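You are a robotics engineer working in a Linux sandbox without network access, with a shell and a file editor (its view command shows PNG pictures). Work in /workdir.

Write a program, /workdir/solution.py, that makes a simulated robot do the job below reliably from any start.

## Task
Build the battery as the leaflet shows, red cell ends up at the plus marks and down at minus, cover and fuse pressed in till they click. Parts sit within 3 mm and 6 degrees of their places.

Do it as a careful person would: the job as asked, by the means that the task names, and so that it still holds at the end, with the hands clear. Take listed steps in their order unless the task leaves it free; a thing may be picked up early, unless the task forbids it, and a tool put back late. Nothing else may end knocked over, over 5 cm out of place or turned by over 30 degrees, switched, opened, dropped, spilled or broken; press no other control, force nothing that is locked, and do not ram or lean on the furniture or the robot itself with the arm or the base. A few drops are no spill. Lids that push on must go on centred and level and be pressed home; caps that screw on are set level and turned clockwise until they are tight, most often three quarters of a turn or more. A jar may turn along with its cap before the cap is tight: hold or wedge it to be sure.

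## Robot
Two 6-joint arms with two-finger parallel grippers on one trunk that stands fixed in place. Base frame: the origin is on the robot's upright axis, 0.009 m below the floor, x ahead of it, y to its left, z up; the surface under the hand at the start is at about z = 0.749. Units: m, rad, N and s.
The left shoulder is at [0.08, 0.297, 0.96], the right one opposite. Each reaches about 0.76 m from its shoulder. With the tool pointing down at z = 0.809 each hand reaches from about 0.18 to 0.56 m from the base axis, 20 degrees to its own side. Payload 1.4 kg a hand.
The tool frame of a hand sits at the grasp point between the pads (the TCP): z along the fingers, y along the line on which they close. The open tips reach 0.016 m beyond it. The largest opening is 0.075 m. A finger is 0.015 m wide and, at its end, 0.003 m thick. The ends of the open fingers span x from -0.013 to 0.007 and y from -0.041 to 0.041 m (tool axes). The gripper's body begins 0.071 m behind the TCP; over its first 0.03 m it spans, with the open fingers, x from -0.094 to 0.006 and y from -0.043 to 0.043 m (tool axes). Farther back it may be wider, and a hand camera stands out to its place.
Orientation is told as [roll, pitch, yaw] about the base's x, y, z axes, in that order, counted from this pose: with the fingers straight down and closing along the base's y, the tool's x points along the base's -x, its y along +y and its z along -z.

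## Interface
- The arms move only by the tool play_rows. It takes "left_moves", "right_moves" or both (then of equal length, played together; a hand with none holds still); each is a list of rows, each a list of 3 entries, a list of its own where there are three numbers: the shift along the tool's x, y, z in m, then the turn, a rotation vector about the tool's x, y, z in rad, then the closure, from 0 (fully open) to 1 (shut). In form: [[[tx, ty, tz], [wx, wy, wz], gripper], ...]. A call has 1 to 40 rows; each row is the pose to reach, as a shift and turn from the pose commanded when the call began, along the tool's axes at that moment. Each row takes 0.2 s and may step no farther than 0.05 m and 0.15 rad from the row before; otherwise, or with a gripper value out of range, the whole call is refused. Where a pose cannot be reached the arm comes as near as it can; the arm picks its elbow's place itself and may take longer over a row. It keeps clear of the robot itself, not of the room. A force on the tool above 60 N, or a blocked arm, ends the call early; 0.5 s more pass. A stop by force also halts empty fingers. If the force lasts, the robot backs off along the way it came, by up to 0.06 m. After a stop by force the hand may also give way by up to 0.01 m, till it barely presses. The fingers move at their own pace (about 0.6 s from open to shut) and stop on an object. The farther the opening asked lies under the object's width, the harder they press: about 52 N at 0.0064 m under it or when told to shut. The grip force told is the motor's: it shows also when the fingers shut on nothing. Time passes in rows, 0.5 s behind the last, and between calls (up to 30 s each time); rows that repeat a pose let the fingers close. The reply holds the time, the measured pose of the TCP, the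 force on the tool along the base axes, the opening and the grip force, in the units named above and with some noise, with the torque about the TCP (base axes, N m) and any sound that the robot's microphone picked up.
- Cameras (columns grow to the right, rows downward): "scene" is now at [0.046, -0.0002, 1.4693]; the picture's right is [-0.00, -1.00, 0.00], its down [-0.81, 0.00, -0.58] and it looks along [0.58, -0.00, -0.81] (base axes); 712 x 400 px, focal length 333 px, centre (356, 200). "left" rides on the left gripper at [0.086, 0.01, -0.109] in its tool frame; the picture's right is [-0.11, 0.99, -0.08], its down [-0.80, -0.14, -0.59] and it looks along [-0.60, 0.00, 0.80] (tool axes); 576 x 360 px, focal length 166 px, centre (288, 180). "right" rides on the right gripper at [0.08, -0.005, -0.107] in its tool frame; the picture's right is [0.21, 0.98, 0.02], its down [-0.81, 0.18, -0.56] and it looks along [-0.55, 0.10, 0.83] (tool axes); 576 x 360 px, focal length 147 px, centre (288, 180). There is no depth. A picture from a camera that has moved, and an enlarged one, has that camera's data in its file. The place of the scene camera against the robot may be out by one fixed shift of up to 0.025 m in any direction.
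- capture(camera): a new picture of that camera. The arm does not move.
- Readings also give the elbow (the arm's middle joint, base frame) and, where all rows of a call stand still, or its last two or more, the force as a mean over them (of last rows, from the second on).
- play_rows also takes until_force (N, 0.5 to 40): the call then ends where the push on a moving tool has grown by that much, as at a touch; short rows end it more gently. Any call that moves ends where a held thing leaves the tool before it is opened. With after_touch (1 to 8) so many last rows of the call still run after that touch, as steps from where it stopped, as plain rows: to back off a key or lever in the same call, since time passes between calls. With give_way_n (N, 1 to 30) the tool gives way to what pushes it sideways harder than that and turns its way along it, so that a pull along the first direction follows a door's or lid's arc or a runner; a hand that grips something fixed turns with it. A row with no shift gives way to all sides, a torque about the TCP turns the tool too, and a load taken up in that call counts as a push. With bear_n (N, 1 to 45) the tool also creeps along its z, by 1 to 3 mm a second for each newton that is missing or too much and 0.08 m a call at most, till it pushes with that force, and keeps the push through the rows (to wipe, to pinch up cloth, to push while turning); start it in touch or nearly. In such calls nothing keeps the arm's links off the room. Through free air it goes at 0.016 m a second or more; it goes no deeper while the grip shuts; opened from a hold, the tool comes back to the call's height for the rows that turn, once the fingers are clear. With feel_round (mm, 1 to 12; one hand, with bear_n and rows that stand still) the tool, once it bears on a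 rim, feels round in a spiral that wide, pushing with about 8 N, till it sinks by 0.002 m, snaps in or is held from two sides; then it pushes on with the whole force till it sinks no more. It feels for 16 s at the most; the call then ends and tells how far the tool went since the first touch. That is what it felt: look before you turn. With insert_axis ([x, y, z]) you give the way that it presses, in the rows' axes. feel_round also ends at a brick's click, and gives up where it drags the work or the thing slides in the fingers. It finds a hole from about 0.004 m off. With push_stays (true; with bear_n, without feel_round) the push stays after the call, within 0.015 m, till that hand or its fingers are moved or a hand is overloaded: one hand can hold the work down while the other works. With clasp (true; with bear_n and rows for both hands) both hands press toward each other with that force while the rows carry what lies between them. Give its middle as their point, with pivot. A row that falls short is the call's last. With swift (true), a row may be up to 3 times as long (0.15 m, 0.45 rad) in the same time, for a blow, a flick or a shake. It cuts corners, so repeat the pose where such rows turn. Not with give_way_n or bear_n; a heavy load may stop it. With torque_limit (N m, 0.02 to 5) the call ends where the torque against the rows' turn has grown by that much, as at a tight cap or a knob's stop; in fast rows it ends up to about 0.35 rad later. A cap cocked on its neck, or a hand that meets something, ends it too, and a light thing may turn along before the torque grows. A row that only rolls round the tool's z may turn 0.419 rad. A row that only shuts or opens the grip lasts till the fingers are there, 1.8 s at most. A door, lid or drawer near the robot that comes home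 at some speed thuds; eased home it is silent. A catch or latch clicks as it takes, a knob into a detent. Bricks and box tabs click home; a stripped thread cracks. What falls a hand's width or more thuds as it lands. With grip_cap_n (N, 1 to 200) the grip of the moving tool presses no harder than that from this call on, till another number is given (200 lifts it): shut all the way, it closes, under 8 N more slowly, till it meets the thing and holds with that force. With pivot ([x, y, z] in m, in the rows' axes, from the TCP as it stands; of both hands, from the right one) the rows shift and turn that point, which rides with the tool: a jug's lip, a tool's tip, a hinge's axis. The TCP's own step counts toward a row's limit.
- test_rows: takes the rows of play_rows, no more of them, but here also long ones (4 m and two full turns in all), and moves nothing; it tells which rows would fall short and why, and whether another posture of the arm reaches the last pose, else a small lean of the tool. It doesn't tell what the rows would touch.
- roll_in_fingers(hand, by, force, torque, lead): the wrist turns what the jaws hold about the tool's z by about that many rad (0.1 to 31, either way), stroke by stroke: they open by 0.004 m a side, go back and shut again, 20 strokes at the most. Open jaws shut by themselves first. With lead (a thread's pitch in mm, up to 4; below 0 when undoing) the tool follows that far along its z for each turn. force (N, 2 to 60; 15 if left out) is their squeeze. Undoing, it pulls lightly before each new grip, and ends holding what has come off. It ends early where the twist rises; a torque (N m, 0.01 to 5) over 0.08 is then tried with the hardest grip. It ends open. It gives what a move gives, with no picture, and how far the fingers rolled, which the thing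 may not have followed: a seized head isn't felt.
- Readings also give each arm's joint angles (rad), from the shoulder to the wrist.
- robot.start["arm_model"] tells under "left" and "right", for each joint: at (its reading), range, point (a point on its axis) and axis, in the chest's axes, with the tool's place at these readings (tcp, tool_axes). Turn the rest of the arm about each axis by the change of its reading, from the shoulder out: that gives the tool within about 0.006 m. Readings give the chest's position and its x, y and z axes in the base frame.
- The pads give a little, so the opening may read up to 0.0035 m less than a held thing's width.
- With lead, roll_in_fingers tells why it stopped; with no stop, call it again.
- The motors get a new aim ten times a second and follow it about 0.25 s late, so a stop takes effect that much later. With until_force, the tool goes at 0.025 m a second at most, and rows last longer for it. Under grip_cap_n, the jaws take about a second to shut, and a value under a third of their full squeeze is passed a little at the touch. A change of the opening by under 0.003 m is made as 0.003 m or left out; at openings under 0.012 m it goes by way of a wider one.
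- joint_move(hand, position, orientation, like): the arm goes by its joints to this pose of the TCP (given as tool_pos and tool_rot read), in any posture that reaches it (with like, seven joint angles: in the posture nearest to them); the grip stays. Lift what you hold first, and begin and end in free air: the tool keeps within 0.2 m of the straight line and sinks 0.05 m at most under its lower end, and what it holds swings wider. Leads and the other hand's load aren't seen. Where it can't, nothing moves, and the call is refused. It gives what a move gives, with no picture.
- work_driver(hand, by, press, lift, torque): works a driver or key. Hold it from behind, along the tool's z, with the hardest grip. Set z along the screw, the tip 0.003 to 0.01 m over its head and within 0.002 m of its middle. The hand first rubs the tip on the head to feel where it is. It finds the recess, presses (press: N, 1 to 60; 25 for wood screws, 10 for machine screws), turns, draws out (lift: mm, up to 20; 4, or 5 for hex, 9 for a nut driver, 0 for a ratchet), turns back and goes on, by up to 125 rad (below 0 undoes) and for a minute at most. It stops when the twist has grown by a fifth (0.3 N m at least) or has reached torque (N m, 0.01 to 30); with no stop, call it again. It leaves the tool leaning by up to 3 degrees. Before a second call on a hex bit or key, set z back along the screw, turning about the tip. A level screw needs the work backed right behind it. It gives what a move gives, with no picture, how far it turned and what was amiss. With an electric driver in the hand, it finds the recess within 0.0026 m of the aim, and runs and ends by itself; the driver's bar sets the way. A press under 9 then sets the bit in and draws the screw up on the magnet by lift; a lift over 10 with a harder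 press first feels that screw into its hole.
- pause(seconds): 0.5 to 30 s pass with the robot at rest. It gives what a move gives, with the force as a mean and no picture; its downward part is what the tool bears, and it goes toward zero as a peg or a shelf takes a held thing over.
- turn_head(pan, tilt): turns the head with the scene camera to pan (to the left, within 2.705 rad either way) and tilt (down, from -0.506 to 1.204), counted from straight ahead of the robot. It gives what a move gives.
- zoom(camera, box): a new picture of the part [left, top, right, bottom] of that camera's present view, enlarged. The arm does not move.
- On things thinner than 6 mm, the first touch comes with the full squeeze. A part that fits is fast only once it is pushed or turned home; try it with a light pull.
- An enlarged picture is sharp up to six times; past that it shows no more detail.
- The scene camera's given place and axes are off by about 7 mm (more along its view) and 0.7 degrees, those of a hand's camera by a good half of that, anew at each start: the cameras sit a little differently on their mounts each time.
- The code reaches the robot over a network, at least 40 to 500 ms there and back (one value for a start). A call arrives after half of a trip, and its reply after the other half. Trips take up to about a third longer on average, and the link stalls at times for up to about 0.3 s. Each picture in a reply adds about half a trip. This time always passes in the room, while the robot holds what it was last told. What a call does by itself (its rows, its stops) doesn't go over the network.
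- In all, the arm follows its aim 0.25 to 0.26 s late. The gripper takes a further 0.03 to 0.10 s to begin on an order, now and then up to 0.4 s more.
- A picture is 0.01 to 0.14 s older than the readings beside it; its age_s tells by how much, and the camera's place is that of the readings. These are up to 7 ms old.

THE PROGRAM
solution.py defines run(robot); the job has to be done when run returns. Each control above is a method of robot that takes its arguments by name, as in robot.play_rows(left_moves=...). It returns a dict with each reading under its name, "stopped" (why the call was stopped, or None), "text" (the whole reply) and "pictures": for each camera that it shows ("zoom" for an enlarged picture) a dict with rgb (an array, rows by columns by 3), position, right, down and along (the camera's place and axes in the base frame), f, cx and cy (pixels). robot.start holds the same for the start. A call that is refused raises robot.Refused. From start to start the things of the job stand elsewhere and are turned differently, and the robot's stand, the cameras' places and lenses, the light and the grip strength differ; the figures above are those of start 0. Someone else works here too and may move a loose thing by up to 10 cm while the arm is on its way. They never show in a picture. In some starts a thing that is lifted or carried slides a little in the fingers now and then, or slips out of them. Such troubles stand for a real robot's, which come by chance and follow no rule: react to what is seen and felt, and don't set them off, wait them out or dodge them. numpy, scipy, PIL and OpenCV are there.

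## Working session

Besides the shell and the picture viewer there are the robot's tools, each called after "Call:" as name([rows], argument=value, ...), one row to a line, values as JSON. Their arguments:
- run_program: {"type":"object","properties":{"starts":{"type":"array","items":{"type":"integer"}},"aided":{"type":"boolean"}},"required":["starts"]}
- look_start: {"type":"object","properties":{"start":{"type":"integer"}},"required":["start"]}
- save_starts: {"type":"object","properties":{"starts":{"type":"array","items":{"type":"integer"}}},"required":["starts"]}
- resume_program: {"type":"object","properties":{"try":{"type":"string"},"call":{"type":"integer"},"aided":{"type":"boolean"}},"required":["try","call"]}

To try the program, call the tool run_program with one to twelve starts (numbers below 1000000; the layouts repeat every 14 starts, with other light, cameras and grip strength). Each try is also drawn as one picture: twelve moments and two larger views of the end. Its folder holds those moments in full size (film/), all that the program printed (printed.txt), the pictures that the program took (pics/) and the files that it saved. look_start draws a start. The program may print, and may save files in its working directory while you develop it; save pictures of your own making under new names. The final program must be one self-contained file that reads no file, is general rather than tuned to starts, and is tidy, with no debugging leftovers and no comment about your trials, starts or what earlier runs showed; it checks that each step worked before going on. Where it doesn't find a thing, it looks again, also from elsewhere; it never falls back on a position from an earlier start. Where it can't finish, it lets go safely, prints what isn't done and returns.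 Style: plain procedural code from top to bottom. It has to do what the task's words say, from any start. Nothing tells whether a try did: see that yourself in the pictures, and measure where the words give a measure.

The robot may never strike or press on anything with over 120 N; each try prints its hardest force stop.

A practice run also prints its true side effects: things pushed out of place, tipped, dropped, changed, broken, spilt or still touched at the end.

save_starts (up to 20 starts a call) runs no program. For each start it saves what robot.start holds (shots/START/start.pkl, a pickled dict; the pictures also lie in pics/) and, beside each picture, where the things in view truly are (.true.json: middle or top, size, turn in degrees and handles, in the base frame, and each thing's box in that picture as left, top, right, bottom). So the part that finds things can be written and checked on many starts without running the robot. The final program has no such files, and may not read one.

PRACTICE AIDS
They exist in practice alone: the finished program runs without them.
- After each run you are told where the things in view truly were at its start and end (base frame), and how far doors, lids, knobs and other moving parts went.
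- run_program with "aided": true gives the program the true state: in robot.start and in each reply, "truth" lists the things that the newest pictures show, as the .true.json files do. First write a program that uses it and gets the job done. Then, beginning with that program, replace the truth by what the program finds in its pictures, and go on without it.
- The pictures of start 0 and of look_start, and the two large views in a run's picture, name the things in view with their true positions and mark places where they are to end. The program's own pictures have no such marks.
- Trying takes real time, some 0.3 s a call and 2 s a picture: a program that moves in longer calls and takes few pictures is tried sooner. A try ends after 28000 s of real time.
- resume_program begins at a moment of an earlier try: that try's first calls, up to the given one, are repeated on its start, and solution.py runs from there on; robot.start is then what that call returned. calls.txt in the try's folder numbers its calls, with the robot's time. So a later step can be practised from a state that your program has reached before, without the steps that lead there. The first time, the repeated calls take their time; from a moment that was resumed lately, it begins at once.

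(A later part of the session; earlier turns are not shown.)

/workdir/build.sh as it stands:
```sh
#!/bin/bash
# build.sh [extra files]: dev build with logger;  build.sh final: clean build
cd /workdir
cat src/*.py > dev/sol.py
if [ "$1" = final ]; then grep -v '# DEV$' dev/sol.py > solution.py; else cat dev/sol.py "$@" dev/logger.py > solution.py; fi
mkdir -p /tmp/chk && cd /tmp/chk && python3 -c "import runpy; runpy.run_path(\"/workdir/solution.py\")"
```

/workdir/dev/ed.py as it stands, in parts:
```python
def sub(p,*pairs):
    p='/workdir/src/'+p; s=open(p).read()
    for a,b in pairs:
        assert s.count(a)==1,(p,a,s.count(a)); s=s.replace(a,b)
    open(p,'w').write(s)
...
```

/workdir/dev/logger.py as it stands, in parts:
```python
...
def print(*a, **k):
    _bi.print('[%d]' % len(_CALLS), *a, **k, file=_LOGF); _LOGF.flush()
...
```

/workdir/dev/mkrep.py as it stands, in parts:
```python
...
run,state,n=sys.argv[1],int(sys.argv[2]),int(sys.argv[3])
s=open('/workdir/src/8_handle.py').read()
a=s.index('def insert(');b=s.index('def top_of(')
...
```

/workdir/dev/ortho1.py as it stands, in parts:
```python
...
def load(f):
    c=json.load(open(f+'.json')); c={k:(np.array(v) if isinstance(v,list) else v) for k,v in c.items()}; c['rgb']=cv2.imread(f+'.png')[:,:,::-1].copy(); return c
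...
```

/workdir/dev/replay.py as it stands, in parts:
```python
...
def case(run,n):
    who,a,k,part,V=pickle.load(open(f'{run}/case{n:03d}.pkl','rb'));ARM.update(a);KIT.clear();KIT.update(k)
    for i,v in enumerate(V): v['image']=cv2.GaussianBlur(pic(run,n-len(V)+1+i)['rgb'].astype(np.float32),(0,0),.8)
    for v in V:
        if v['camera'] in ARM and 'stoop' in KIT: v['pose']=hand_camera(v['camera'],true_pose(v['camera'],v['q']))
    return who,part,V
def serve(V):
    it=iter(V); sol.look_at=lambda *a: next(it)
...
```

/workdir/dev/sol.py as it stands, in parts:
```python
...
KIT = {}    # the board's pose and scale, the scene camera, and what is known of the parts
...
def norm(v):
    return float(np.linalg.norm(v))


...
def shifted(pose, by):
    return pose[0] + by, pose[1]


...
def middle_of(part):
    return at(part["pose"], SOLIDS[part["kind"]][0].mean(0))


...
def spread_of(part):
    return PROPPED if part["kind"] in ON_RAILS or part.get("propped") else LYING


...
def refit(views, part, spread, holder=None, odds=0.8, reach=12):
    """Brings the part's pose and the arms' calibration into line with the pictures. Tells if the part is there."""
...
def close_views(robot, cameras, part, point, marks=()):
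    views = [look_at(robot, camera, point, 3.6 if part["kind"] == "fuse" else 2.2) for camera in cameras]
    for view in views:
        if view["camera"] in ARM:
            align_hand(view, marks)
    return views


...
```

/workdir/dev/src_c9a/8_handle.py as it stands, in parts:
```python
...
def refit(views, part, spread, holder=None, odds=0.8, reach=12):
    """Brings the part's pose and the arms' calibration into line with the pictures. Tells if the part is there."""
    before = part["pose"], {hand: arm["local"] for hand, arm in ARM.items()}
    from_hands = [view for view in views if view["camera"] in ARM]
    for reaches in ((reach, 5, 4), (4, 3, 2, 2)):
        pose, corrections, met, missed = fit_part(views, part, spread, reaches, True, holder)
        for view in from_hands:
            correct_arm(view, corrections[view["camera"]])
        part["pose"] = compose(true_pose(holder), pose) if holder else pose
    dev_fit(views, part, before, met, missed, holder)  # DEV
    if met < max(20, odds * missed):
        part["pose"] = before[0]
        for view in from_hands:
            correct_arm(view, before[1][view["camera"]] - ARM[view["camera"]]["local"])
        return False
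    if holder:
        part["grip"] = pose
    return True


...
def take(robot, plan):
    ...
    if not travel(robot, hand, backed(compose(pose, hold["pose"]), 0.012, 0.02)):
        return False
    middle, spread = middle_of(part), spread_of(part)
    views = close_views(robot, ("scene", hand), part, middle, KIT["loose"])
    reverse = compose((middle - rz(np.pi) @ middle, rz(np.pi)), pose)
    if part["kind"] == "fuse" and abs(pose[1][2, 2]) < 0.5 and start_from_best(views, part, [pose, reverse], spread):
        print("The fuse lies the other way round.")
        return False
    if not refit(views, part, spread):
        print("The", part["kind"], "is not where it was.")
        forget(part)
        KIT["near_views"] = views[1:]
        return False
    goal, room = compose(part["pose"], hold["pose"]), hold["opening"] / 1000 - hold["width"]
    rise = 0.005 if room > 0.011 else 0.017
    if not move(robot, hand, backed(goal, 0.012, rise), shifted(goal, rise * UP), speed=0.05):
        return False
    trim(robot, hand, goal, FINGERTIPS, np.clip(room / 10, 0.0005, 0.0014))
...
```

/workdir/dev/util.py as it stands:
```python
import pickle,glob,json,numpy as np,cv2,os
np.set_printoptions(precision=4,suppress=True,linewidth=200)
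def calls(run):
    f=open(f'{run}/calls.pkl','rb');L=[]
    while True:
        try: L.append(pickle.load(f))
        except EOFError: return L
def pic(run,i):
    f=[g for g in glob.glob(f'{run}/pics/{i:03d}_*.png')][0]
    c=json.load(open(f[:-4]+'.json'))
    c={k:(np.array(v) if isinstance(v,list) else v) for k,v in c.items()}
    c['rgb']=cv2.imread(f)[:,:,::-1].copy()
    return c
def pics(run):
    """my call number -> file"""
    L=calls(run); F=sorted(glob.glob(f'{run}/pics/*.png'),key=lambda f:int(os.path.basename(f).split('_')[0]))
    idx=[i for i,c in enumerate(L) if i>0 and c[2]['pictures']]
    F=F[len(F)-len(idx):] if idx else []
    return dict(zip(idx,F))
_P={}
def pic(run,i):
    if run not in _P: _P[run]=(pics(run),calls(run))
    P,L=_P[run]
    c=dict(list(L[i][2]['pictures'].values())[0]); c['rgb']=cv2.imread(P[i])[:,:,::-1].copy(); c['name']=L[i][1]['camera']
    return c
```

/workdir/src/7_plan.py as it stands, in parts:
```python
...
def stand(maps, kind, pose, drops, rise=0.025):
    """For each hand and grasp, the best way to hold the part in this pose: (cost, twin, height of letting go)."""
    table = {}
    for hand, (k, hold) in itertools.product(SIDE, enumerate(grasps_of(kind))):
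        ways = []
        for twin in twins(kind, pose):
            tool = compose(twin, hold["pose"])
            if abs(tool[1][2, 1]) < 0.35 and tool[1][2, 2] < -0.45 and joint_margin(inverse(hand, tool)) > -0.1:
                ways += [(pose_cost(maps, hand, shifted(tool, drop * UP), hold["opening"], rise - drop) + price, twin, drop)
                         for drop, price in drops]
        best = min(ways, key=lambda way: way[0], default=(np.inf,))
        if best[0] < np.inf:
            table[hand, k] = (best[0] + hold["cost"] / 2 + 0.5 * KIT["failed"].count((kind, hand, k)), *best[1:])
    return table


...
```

```bash
cd /workdir && grep -n -B1 "not where it was" runs/0{29,30,36,37,38,39,40}_start*/log.txt | cut -c1-220
```

```text
runs/036_start126/log.txt-563-[569] fit fuse s0/0 s13/13 l11/54 l31/34 moved [1.5 0.6 0.1] [ 3.9 -0.2 -0.1] [ -1.   3.  -6.   7. -12.   4.]
runs/036_start126/log.txt:564:[569] The fuse is not where it was.
--
runs/036_start126/log.txt-571-[578] fit fuse s0/0 s13/13 l19/54 l30/33 moved [-0.2 -0.3  0.1] [-0.  -0.4 -0. ] [ -2.   2.  -6.   9. -13.   3.]
runs/036_start126/log.txt:572:[578] The fuse is not where it was.
--
runs/036_start136/log.txt-246-[233] fit cell s17/22 s151/189 l14/62 l294/307 moved [-0.8 -0.1 -0. ] [-0.7 -0.2  0.3] [ 7.  2. -7. 10.  3.  3.]
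runs/036_start136/log.txt:247:[233] The cell is not where it was.
--
runs/036_start139/log.txt-130-[120] fit cell s23/45 s233/242 l33/88 l213/220 moved [ 0.  -0.1  0.2] [0. 0. 0.] [ 2. -4.  3.  2. -0. -2.]
runs/036_start139/log.txt:131:[120] The cell is not where it was.
--
runs/040_start17/log.txt-650-[691] fit cover s32/207 s19/19 r38/190 r0/0 moved [ 0.5  3.8 -0.2] [-1.3  0.4  1. ] [ 1. -4. -2.  3. -5.  9.]
runs/040_start17/log.txt:651:[691] The cover is not where it was.
--
runs/040_start22/log.txt-487-[485] fit cell s8/70 s21/69 l58/90 l30/59 moved [3.3 1.7 0.8] [-0.1  0.2  0. ] [11.  1. -5.  1.  9.  6.]
runs/040_start22/log.txt:488:[485] The cell is not where it was.
--
runs/040_start22/log.txt-496-[494] fit cell s7/64 s22/69 l59/90 l32/59 moved [3.9 1.2 0.6] [-0.2  0.4  0. ] [ 7.  0. -3. -3. 10. 10.]
runs/040_start22/log.txt:497:[494] The cell is not where it was.
--
runs/040_start22/log.txt-505-[503] fit cell s10/69 s20/69 l54/90 l35/60 moved [3.8 1.8 0.7] [-0.4  0.4  0. ] [12. -0. -4. -2. 11. 10.]
runs/040_start22/log.txt:506:[503] The cell is not where it was.
--
runs/040_start22/log.txt-514-[512] fit cell s10/68 s22/68 l58/90 l37/59 moved [2.6 1.1 0.8] [ 0.4  0.  -0. ] [ 6. -4. -2.  7. 10. 24.]
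runs/040_start22/log.txt:515:[512] The cell is not where it was.
--
runs/040_start22/log.txt-523-[521] fit cell s9/73 s27/72 l31/36 l35/77 moved [3.3 1.7 0.6] [-0.9 -0.3 -0. ] [ 11.  -5. -10.  26.  -2.  19.]
runs/040_start22/log.txt:524:[521] The cell is not where it was.
--
runs/040_start22/log.txt-532-[530] fit cell s8/69 s20/68 l57/90 l32/59 moved [4.1 1.6 0.7] [-0.2  0.4  0. ] [10. -0. -4. -1.  7.  8.]
runs/040_start22/log.txt:533:[530] The cell is not where it was.
--
runs/040_start22/log.txt-541-[539] fit cell s10/73 s25/71 l30/35 l39/75 moved [3.  1.5 0.6] [-0.6 -0.3 -0. ] [  9.  -1. -13.  25.  -2.  19.]
runs/040_start22/log.txt:542:[539] The cell is not where it was.
--
runs/040_start22/log.txt-550-[548] fit cell s10/71 s25/71 l31/35 l37/77 moved [3.5 1.7 0.6] [-1.  -0.3 -0. ] [ 12.  -2. -10.  22.   2.  20.]
runs/040_start22/log.txt:551:[548] The cell is not where it was.
--
runs/040_start22/log.txt-559-[557] fit cell s11/71 s25/71 l29/34 l40/79 moved [3.5 1.7 0.6] [-0.8 -0.3 -0. ] [ 12.  -2. -12.  25.   2.  20.]
runs/040_start22/log.txt:560:[557] The cell is not where it was.grep: runs/039_start*/log.txt: No such file or directory
```

```bash
cd /workdir && ./lg.sh runs/040_start22 440 490 2>/dev/null | grep -v "glide\|trim" | cut -c1-200 | tail -30; cat lg.sh fits.py; python3 - <<'E'
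import cv2,numpy as np
a=[cv2.imread(f) for f in ('runs/040_start22/fit485.jpg','runs/036_start136/fit233.jpg','runs/036_start139/fit120.jpg')]
cv2.imwrite('a.png',np.vstack(a))
E
```

```text
#!/bin/bash
# lg.sh RUN from to [exclude regex]
awk -F'[][]' -v a=$2 -v b=$3 '$2>=a && $2<=b' /workdir/runs/$1/log.txt | grep -v "${4:-glide\|trim}" | sed 's/  */ /g' | cut -c1-170
import sys,cv2,numpy as np
R='runs/'+sys.argv[1]+'/'
ims=[cv2.imread(R+f'fit{int(n):03d}.jpg') for n in sys.argv[2:]]
W=max(i.shape[1] for i in ims)
cv2.imwrite('a.png',np.vstack([np.pad(i,((0,0),(0,W-i.shape[1]),(0,0))) for i in ims]))
```

View /workdir/a.png

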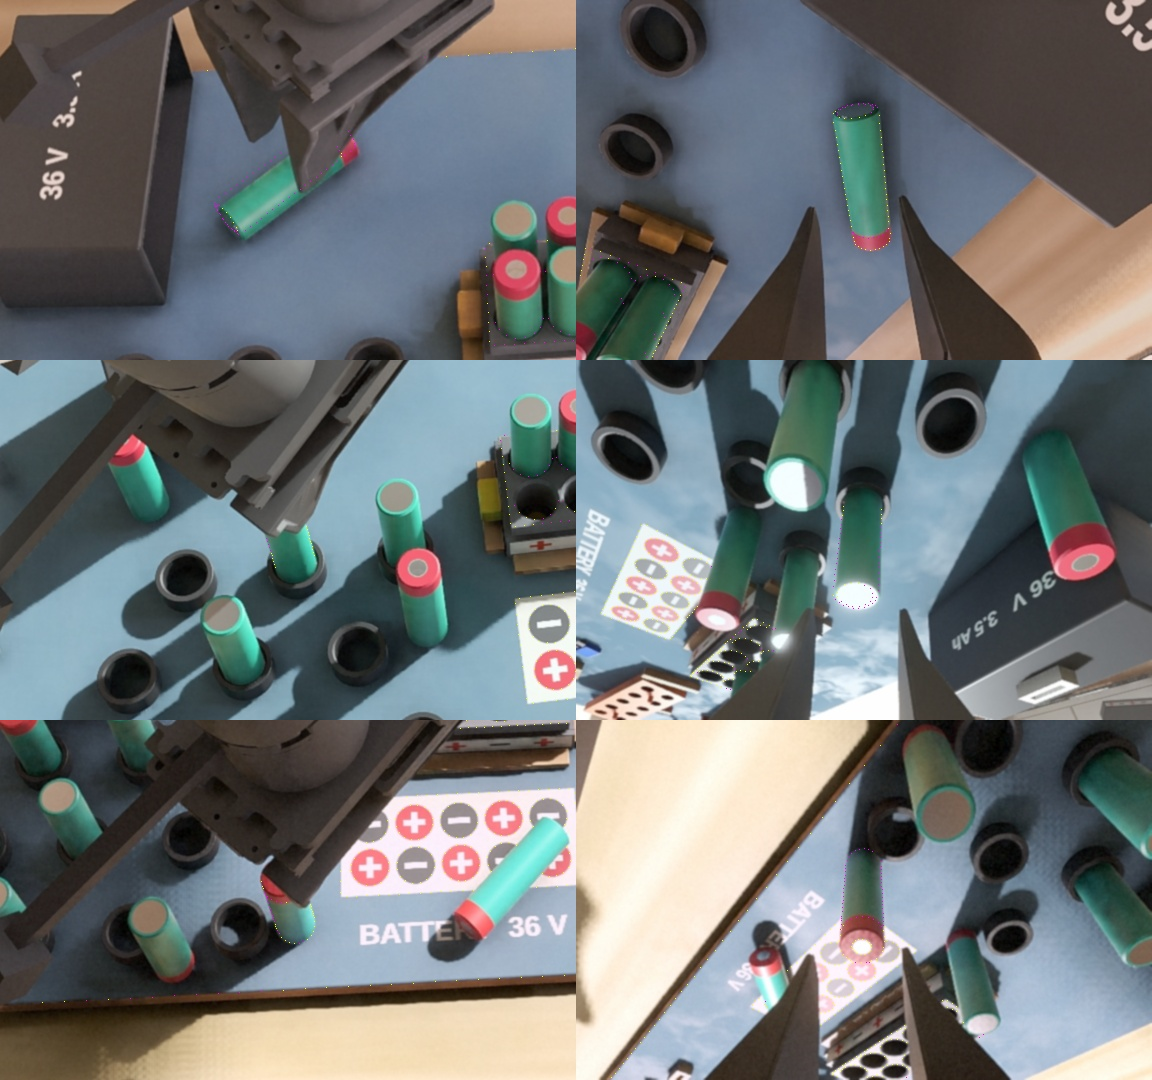

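```bash
cd /workdir && cat > dev/t_there.py <<'E'
from replay import *
import glob,multiprocessing as mp,io,contextlib
sol.dev_fit=lambda *a,**k:None
def one(f):
    run,n=f[:-12],int(f[-7:-4])
    if pickle.load(open(f,'rb'))[0]!='take': return None
    out=[]
    rng=np.random.default_rng(n)
    for d in (0,0.008,0.015,0.03):
        who,part,V=case(run,n)
        part=min(KIT['loose'],key=lambda p:norm(p['pose'][0]-part['pose'][0]))
        a=rng.uniform(0,7);p0=part['pose'][0].copy()
        part['pose']=shifted(part['pose'],d*np.array([np.cos(a),np.sin(a),0]))
        serve(V);V=close_views(None,[v['camera'] for v in V],part,middle_of(part),KIT['loose'])
        refit(V,part,spread_of(part),odds=0)
        m,shown,hits=KIT['last_fit'];k=0;st=[]
        for v,o,_ in m: st+=[hits[k:k+len(o)].sum(),shown[k:k+len(o)].sum()];k+=len(o)
        out.append((f,part['kind'],d,norm(part['pose'][0]-p0),*st))
    return out
if __name__=='__main__':
    F=sorted(glob.glob('runs/036_*/case*.pkl'))
    with mp.Pool(4) as P: R=sum(filter(None,P.map(one,F,4)),[])
    pickle.dump(R,open('dev/there.pkl','wb'))
E
nproc; time OMP_NUM_THREADS=1 OPENBLAS_NUM_THREADS=1 python3 dev/t_there.py 2>&1 | tail -5
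python3 - <<'E'
import pickle,numpy as np
R=pickle.load(open('/workdir/dev/there.pkl','rb'))
for kind in ('cell','spacer','contact board','cover','fuse'):
  for d in (0,0.008,0.015,0.03):
    S=[r for r in R if r[1]==kind and r[2]==d]
    f=lambda r:(r[4]+r[8])/max(1,r[5]+r[9]-r[4]-r[8])
    ok=sorted(f(r) for r in S if r[3]<0.003);bad=sorted((f(r) for r in S if r[3]>=0.003),reverse=True)
    print(kind,d,'conv',len(ok),np.round(ok[:5],2),'wrong',len(bad),np.round(bad[:8],2))
E
```

```text
2
cell 0 conv 84 [1.11 1.57 1.72 2.   2.12] wrong 0 []
cell 0.008 conv 81 [0.9  1.54 1.67 1.78 2.  ] wrong 3 [0.67 0.55 0.36]
cell 0.015 conv 4 [ 0.94  3.88 10.27 12.44] wrong 80 [6.08 2.26 2.03 1.75 1.48 0.93 0.37 0.31]
cell 0.03 conv 0 [] wrong 84 [4.62 0.35 0.31 0.27 0.2  0.2  0.17 0.16]
spacer 0 conv 5 [14.22 32.75 35.78 57.75 66.75] wrong 2 [227.   42.5]
spacer 0.008 conv 3 [13.37 32.75 46.29] wrong 4 [227.    29.25   4.71   4.36]
spacer 0.015 conv 0 [] wrong 7 [2.48 1.36 0.34 0.31 0.28 0.21 0.18]
spacer 0.03 conv 0 [] wrong 7 [2.45 0.57 0.36 0.35 0.28 0.27 0.16]
contact board 0 conv 5 [ 8.03  8.27 13.44 14.2  16.64] wrong 2 [12.26 12.12]
contact board 0.008 conv 4 [ 2.66  8.21  8.44 12.68] wrong 3 [16.59 13.28  2.85]
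contact board 0.015 conv 0 [] wrong 7 [2.19 2.02 1.84 1.45 1.38 1.11 0.25]
contact board 0.03 conv 0 [] wrong 7 [1.74 0.9  0.81 0.45 0.3  0.29 0.19]
cover 0 conv 11 [3.19 3.71 4.21 4.41 4.56] wrong 0 []
cover 0.008 conv 7 [3.52 4.09 4.34 4.85 5.64] wrong 4 [12.88  2.36  1.56  0.9 ]
cover 0.015 conv 0 [] wrong 11 [1.71 1.3  1.24 1.1  1.05 0.92 0.79 0.77]
cover 0.03 conv 0 [] wrong 11 [0.51 0.46 0.46 0.43 0.41 0.41 0.39 0.29]
fuse 0 conv 16 [0.26 0.54 1.44 1.73 1.81] wrong 0 []
fuse 0.008 conv 6 [1.51 1.93 2.5  4.   4.83] wrong 10 [74.   13.8   5.33  1.98  1.13  1.    0.4   0.38]
fuse 0.015 conv 0 [] wrong 16 [74.   36.    4.92  1.84  1.59  1.51  1.19  1.03]
fuse 0.03 conv 0 [] wrong 16 [0.33 0.17 0.16 0.15 0.14 0.11 0.11 0.11]
real	1m25.977s
user	2m41.950s
sys	0m7.123s
```

```bash
cd /workdir && ./lg.sh 040_start22 400 490 | tail -42; ./lg.sh 040_start22 556 600 | head -24
```

```text
[401] at grasp [ 0.5 -0.9 0.3]
[402] gripped 0.0178 0.0186 [ 0.4 -0.9 0.3]
[407] slid [-2. 0. 2.] -1.4
[407] fit cell s0/0 s31/33 r51/63 r168/233 l63/76 l82/87 moved [ 0.4 -0.7 -0.1] [ 0.6 -0. 0.2] grip change [-2.5 0.2 2.5] [11. 0. -3. -0. 14. 10.]
[412] STATE 7
[415] STATE stock
[415] PLAN cell right 5.0 True 0.006 43 0.019 [-98. -95. 9.] [-11. -44. 37.]
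[418] fit cell s0/0 s24/24 r64/80 r68/86 moved [-0.4 0.8 0.1] [ 0. -0.4 -0. ] [-2. 3. -1. -1. -9. -0.]
[421] at grasp [-0.7 -0.8 -1.8]
[422] gripped 0.0175 0.0186 [-0.7 -0.6 -1.8]
[427] slid [ 1. 0. -1.] 0.0
[427] fit cell s0/0 s178/232 l53/62 l303/336 r27/36 r73/145 moved [ 0.2 -0.1 0.2] [-0.5 1. -0. ] grip change [ 0.8 -0.2 -0.7] [ 1. 1. 0. -2. -8. 3.]
[431] slid [-0. 0. -0.] 0.0
[431] fit cell s0/0 s142/202 l46/53 l274/324 r26/57 r113/181 moved [ 0.4 -0. -0.6] [ 0.5 0.2 -0.1] grip change [0.3 0.1 1.1] [ 2. -0. 0. 8. 1. 8.]
[434] entering [0.8 0.8 1.5]
[435] lowered 2 [ 0.5 -0.3 -11.2] 0.006
[436] lowered 2 [-0.2 1. -5.8] 0.006
[436] let go True 0.0175
[443] fit cell s45/66 s194/276 l45/56 l298/341 r47/66 r241/307 moved [-0.2 -0.2 0.4] [-0.7 -0.2 0. ] [-4. -4. 0. 3. 1. -5.]
[443] SEATED cell [-0.2 -0.2 0.4] [-0.2 0.7]
[443] STATE 8
[446] STATE stock
[446] PLAN cell left 3.5 True 0.013 24 0.019 [-112. 230. 32.] [-11. 22. 37.]
[449] fit cell s43/55 s26/27 l82/89 l99/100 moved [-0.6 -0. 0.1] [ 0.3 -0. 1. ] [4. 1. 1. 1. 9. 0.]
[453] at grasp [ 0.2 0.1 -1.2]
[454] gripped 0.0179 0.0186 [ 0.4 0.6 -1.2]
[459] slid [ 0. 0. -1.] 0.0
[459] fit cell s48/65 s192/269 r42/58 r219/287 l60/79 l232/286 moved [-0.1 0.1 0. ] [ 0.3 -1.2 -0.1] grip change [ 0.2 -0.1 -1.2] [ 3. -0. -3. 4. 1. 0.]
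[463] slid [-1. 0. 1.] 1.4
[463] fit cell s36/65 s187/262 r20/33 r220/285 l46/69 l239/282 moved [-0.2 -0.1 0.6] [ 0.2 -1.4 -0. ] grip change [-0.4 -0.2 0.4] [ 2. 0. -6. 8. -8. -3.]
[471] entering [-0.5 -1.1 1.4]
[472] lowered 2 [ -0.5 -0.4 -14.2] 0.013
[472] let go True 0.0179
[479] fit cell s47/56 s203/289 l25/43 l275/325 r29/44 r240/310 moved [-0.5 0.7 0.5] [-0.5 -0.2 0. ] [-7. -6. 2. 4. -0. -9.]
[479] SEATED cell [ 0.5 0.7 -0.4] [-0.2 0.5]
[479] STATE 9
[482] STATE stock
[482] PLAN cell left 10.2 False 0 44 0.019 [ 71. 142. 9.] [-103. -30. 9.]
[485] fit cell s8/70 s21/69 l58/90 l30/59 moved [3.3 1.7 0.8] [-0.1 0.2 0. ] [11. 1. -5. 1. 9. 6.]
[485] The cell is not where it was.
[486] STATE 9
[557] fit cell s11/71 s25/71 l29/34 l40/79 moved [3.5 1.7 0.6] [-0.8 -0.3 -0. ] [ 12. -2. -12. 25. 2. 20.]
[557] The cell is not where it was.
[558] STATE 9
[563] props [ 0.6 0.47 -0.29 0.46 0.35 -0.33 0.07 -0.4 -0.4 -0.3 -0.24]
[563] found cell [ 70. 142. 9.] [ 0.61 -0.79 0.01] 73 17 0.36
[563] STATE stock
[563] PLAN cell left 15.2 False 0 44 0.019 [ 70. 142. 9.] [-103. -30. 9.]
[566] fit cell s12/68 s22/68 l60/90 l36/59 moved [2.7 0.9 0.9] [ 0.2 -0.2 -0. ] [ 4. -3. -3. 6. 9. 19.]
[569] at grasp [-0.3 0.7 1.1]
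[570] gripped 0.0178 0.0186 [-0.2 0.8 1.1]
[575] slid [0. 0. 0.] 0.0
[575] fit cell s6/6 s25/28 r45/66 r161/216 l58/71 l171/220 moved [0.1 0.1 0.7] [-0.1 0.6 -0. ] grip change [ 0.3 -0.1 -1. ] [ 3. 1. -6. 5. 3. -0.]
[580] STATE 9
[583] STATE stock
[583] PLAN cell right 8.2 True 0.013 29 0.019 [-99. -31. 9.] [-11. -22. 37.]
[586] fit cell s0/0 s11/11 r67/86 r166/242 moved [-0.3 -0.1 0.3] [ 0. 0.3 -0. ] [ 1. 2. -6. 5. -11. -7.]
[589] at grasp [ 0.3 -0.2 -2. ]
[590] gripped 0.0179 0.0186 [ 0.4 0.2 -1.8]
[595] slid [ 0. 0. -2.] 0.0
[595] fit cell s22/40 s175/254 l51/69 l291/338 r42/54 r121/188 moved [-0.1 0.3 0.2] [-0.1 -0.7 0.2] grip change [-0.3 -0.1 -1.9] [ 8. -1. -1. -0. 9. -2.]
[599] slid [-0. 0. 1.] 0.0
[599] fit cell s25/41 s164/234 l24/49 l285/336 r35/66 r157/214 moved [-0.3 -0. -0.1] [-0.5 0. 0.1] grip change [0.2 0.2 1.1] [ 5. -2. 5. -6. 11. 1.]
```

```bash
cd /workdir && cat > dev/x.py <<'E'
from ed import *
sub('8_handle.py',
("    if met < max(20, odds * missed):","    if met < max(15, odds * missed):"),
("""    if not refit(views, part, spread):
        print("The", part["kind"], "is not where it was.")""","""    if not (refit(views, part, spread) or refit(views[1:], part, spread, odds=0.4 if KIT["failed"] else 1.2)):
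        print("The", part["kind"], "is not where it was.")"""))
sub('7_plan.py',("0.5 * KIT[\"failed\"].count((kind, hand, k))","0.5 * KIT[\"failed\"].count((kind, hand, k)) ** 2"))
E
cd dev && python3 x.py && cd .. && ./build.sh; ls runs/036_start130 | head -20; ls runs/036_start130/film; ls runs | grep 036
```

```text
calls.pkl
calls.txt
case051.pkl
case060.pkl
case119.pkl
case128.pkl
case132.pkl
case143.pkl
case151.pkl
case160.pkl
case164.pkl
case177.pkl
case183.pkl
case193.pkl
case197.pkl
case214.pkl
case220.pkl
case230.pkl
case234.pkl
case246.pkl
00_0s.png
01_34s.png
02_96s.png
03_141s.png
04_207s.png
05_288s.png
06_456s.png
07_635s.png
08_786s.png
09_921s.png
10_1142s.png
11_1302s.png
036_start126
036_start130
036_start131
036_start135
036_start136
036_start137
036_start138
036_start139
```

```bash
cd /workdir && cat src/2_motion.py
```

```text
# ---------------------------------------------------------------- moving

def take_readings(reply):
    KIT["clicks"] += any(sound in str(reply.get("heard")) for sound in ("click", "snap"))
    for hand, arm in ARM.items():
        R = Rotation.from_euler("xyz", reply[hand + "_tool_rot"]).as_matrix() @ DOWN
        arm["q"] = inverse(hand, (np.array(reply[hand + "_tool_pos"]), R))
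        arm["width"] = reply[hand + "_width"]
        arm["force"] = np.array(reply[hand + "_wrist_force"])


def set_up(robot):
    KIT.clear()
    KIT.update(scale=0.001, f=robot.start["pictures"]["scene"]["f"], board=(WORK_HEIGHT * UP, np.eye(3)),
               loose=[], built=[], failed=[], clicks=0)
    for hand in SIDE:
        model, picture = robot.start["arm_model"][hand], robot.start["pictures"][hand]
        pose = np.add(model["tcp"], robot.start["chest position"]), Rotation.from_matrix(model["tool_axes"]).as_matrix().T
        ARM[hand] = {"aim": inverse(hand, pose), "opening": FULL_OPENING, "f": picture["f"],
                     "mount": compose(invert(pose), camera_pose(picture)), "errors": np.zeros(15),
                     "local": np.zeros(6), "moves": np.zeros(6), "tips": [], "sightings": [],
                     "lag": np.array([0.006, 0.003, 0.0175, 0.02, 0.018, 0.0145]),
                     "sag": np.array([0, 0.004, 0.003, 0, 0, 0])}
    take_readings(robot.start)


def joint_lag(hand, q):
    """How far friction keeps each joint behind its aim."""
    return ARM[hand]["lag"] + [0, 0.0027 * abs(weight_torques(q)[1]), 0, 0, 0, 0]


def renew_aims(robot):
    """Gives each arm an absolute aim, from which the relative rows can be counted. Any stop resets both."""
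    for hand, arm in ARM.items():
        arm["aim"] = arm["q"]
        for rise in (0.0, 0.01, 0.03):
            p, R = shifted(forward(hand, np.clip(arm["q"], JOINT_LOW - 0.04, JOINT_HIGH + 0.04)), rise * UP)
            try:
                take_readings(robot.joint_move(hand=hand, position=p.tolist(),
                                               orientation=Rotation.from_matrix(R @ DOWN).as_euler("xyz").tolist()))
            except robot.Refused:
                continue
            arm["aim"] = inverse(hand, (p, R))
            break


def play(robot, aims):
    """Plays a list of joint aims for one or both hands. Tells if they ran to their end."""
    poses = {hand: [forward(hand, ARM[hand]["aim"])] for hand in aims}
    for row in zip(*aims.values()):
        ends = {hand: (poses[hand][-1], forward(hand, np.clip(q, JOINT_LOW - [0, 0, 0.15, 0.045, 0.07, 0.07], JOINT_HIGH + 0.045)))
                for hand, q in zip(aims, row)}
        n = 1 + int(max(max(norm(b[0] - a[0]) / 0.049, norm(turn_vector(a[1].T @ b[1])) / 0.148) for a, b in ends.values()))
        for hand, (a, b) in ends.items():
            poses[hand] += [between(a, b, (i + 1) / n) for i in range(n)]
    for first in range(0, len(next(iter(poses.values()))) - 1, 40):
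        moves = {}
        for hand, path in poses.items():
            closure = float(np.clip(1 - ARM[hand]["opening"] / FULL_OPENING, 0, 1))
            part = path[first + 1:first + 41]
            steps = [compose(invert(path[first]), pose) for pose in part]
            moves[hand + "_moves"] = [[p.tolist(), turn_vector(R).tolist(), closure] for p, R in steps]
            ARM[hand]["aim"] = inverse(hand, part[-1])
        try:
            reply = robot.play_rows(**moves)
            take_readings(reply)
        except robot.Refused as refusal:
            reply = {"stopped": str(refusal) or "refused"}
        if reply["stopped"] or "out of reach" in reply["text"]:
            print("A move was stopped:", reply["stopped"] or "out of reach")
            renew_aims(robot)
            return False
    return True


def lead_friction(hand, path):
    """Aims that make the joints follow the path in spite of their friction, and each joint's last way."""
    arm = ARM[hand]
    path = np.array(path)
    ways, aims = np.zeros_like(path), path.copy()
    for j, least in enumerate((0.0015, 0.004, 0.004, 0.003, 0.003, 0.003)):
        way, mark = 0.0, path[0, j]
        for k in range(1, len(path)):
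            if way * (path[k, j] - mark) > 0:
                mark = path[k, j]
            else:
                ahead = path[k:, j] - mark
                far = ahead[np.abs(ahead) > least]
                if len(far) and np.sign(far[0]) != way and np.abs(ahead[:2]).max() > least:
                    way = np.sign(far[0])
                    aims[k, j] = mark + way * max(abs(ahead[0]), min(1.5 * (way * ahead).max(), 3 * least))
            ways[k, j] = way
    ways[0] = ways[1]
    aims = [q + way * joint_lag(hand, q) - arm["sag"] for q, way in zip([*aims, path[-1]], [*ways, ways[-1]])]
    return aims + aims[-1:], ways[-1]


def glide(robot, routes, speed=0.2, free=True):
    """Takes one or both hands smoothly along lists of motor angles. In free air the friction is learnt."""
    routes = {hand: np.array([ARM[hand]["q"], *route]) for hand, route in routes.items()}
    lengths = {}
    for hand, route in routes.items():
        poses = [forward(hand, q) for q in route]
        lengths[hand] = np.cumsum([0] + [max(norm(b[0] - a[0]), 0.33 * norm(turn_vector(a[1].T @ b[1])), 1e-6)
                                         for a, b in zip(poses, poses[1:])])
    n = 1 + int(max(s[-1] for s in lengths.values()) / (0.2 * speed))
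    pace = np.ones(n) if n < 2 else np.r_[0.5, np.ones(n - 1), 0.6, 0.25]
    share = np.r_[0, np.cumsum(pace) / pace.sum()]
    aims, ways, paths = {}, {}, {}
    for hand, route in routes.items():
        paths[hand] = np.array([np.interp(share * lengths[hand][-1], lengths[hand], column) for column in route.T]).T
        aims[hand], ways[hand] = lead_friction(hand, paths[hand])
    if not play(robot, aims):
        return False
    for hand, path in paths.items():
        arm = ARM[hand]
        ran = free & (np.abs(path[-1] - path[max(0, len(path) - 5)]) > 0.02)
        error = np.clip(arm["q"] - path[-1], -0.012, 0.012) * ran * np.maximum(0.07, 1 / (arm["moves"] + 3))
        arm["lag"] -= error * ways[hand]
        arm["sag"] += error * [0.3, 1, 1, 0.7, 0.3, 0.3]
        arm["moves"] += ran
        print("glide", hand, ((arm["q"] - path[-1]) * 1000).round(), ((forward(hand, arm["q"])[0] - forward(hand, path[-1])[0]) * 1000).round(1), ways[hand], arm["force"], arm["width"])  # DEV
    return True


def straight(hand, poses):
    """Motor angles along straight lines from the present pose through the given ones."""
    route = []
    for a, b in zip([true_pose(hand), *poses], poses):
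        n = 1 + int(max(norm(b[0] - a[0]) / 0.02, norm(turn_vector(a[1].T @ b[1])) / 0.15))
        route += [np.clip(motor_angles(hand, between(a, b, (i + 1) / n)), JOINT_LOW, JOINT_HIGH) for i in range(n)]
    return route


def move(robot, hand, *poses, speed=0.1, free=True):
    return glide(robot, {hand: straight(hand, poses)}, speed, free)


def set_opening(robot, hand, opening):
    ARM[hand]["opening"] = opening
    play(robot, {hand: [ARM[hand]["aim"]] * 3})
    return ARM[hand]["width"]


def rest_pose(hand):
    """Beside the board, with the hand's camera looking over it from under the fingers."""
    return np.array([0.31, 0.44 * SIDE[hand], 0.99]), tool_axes(-0.65 * SIDE[hand], 0.62)


def rest_angles(hand):
    return motor_angles(hand, rest_pose(hand))


def shortfall(hand, goal, points):
    """What points of the tool lack of their places at the goal, and how each joint moves them."""
    p, R = true_pose(hand)
    return goal[0] - p + points @ (goal[1] - R).T, np.array([jacobian(hand, ARM[hand]["q"], point)[:3] for point in points])


def trim(robot, hand, goal, points, tolerance):
    """Turns the wrist till a swing of the shoulder alone would bring the points to the goal. Tells if any turn was needed.

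    Small moves of all joints at once are not precise; the wrist's alone are.
    """
    for attempt in range(7):
        miss, J = shortfall(hand, goal, points)
        swing = J[:, :2, 1] / J[:, 2, 1].mean()
        miss = (miss[:, :2] - swing * miss[:, 2].mean()).ravel() / np.sqrt(len(points))
        J = (J[:, :2, 3:] - swing[..., None] * J[:, 2, 3:].mean(0)).reshape(-1, 3) / np.sqrt(len(points))
        step = np.linalg.solve(J.T @ J + np.diag([1e-4, 1e-4, 2e-4]), J.T @ miss)
        step = np.sign(step) * np.maximum(np.abs(step), 0.0031) * (np.abs(step) * np.linalg.norm(J, axis=0) > 0.5 * tolerance)
        print("trim", hand, round(norm(miss) * 1000, 2), (step * 1000).round(1), (ARM[hand]["q"] * 1000).round(1))  # DEV
        if norm(miss) < tolerance * (1 + 0.1 * attempt) or not step.any():
            break
        if not play(robot, {hand: lead_friction(hand, [ARM[hand]["q"], ARM[hand]["q"] + np.r_[0, 0, 0, step]])[0]}):
            break
    return attempt > 0


def strain(hand, force, point=TIP):
    """How far the joints' aims must lie ahead for the point of the tool to push with this force."""
    return jacobian(hand, inverse(hand, true_pose(hand)), point)[:3].T @ force / JOINT_STIFFNESS


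def bear(robot, hand, force, point=TIP, rub=0.0, aside=0.0):
    """Pushes down with so many newtons; if asked, also rubbing round with a sideways force, or with a steady one."""
    arm = ARM[hand]
    aim = arm["q"] - arm["sag"] + strain(hand, aside - force * UP, point)
    aims = list(np.linspace(arm["aim"], aim, 5)[1:])
    if rub:
        aims += [aim + rub * min(1, (20 - k) / 6) * (strain(hand, rz(k)[:, 0], point) + [0, 0, 0, 0, 0, 0.02 * np.sin(0.6 * k)]) for k in range(21)]
    return play(robot, {hand: aims})
```

```bash
cd /workdir && ls runs/036_start130 | grep -v "case\|fit\|state"; python3 - <<'E'
import cv2,glob,numpy as np
ims=[cv2.imread(sorted(glob.glob(f'runs/036_start{s}/film/*'))[-1]) for s in (130,126,131,135,136,137,139,138)]
print(ims[0].shape)
ims=[cv2.resize(i,(480,int(480*i.shape[0]/i.shape[1])),interpolation=cv2.INTER_AREA) for i in ims]
cv2.imwrite('a.png',np.vstack([np.hstack(ims[:4]),np.hstack(ims[4:])]))
E
```

```text
calls.pkl
calls.txt
film
film.png
log.txt
pics
printed.txt
solution.py
(400, 640, 3)
```

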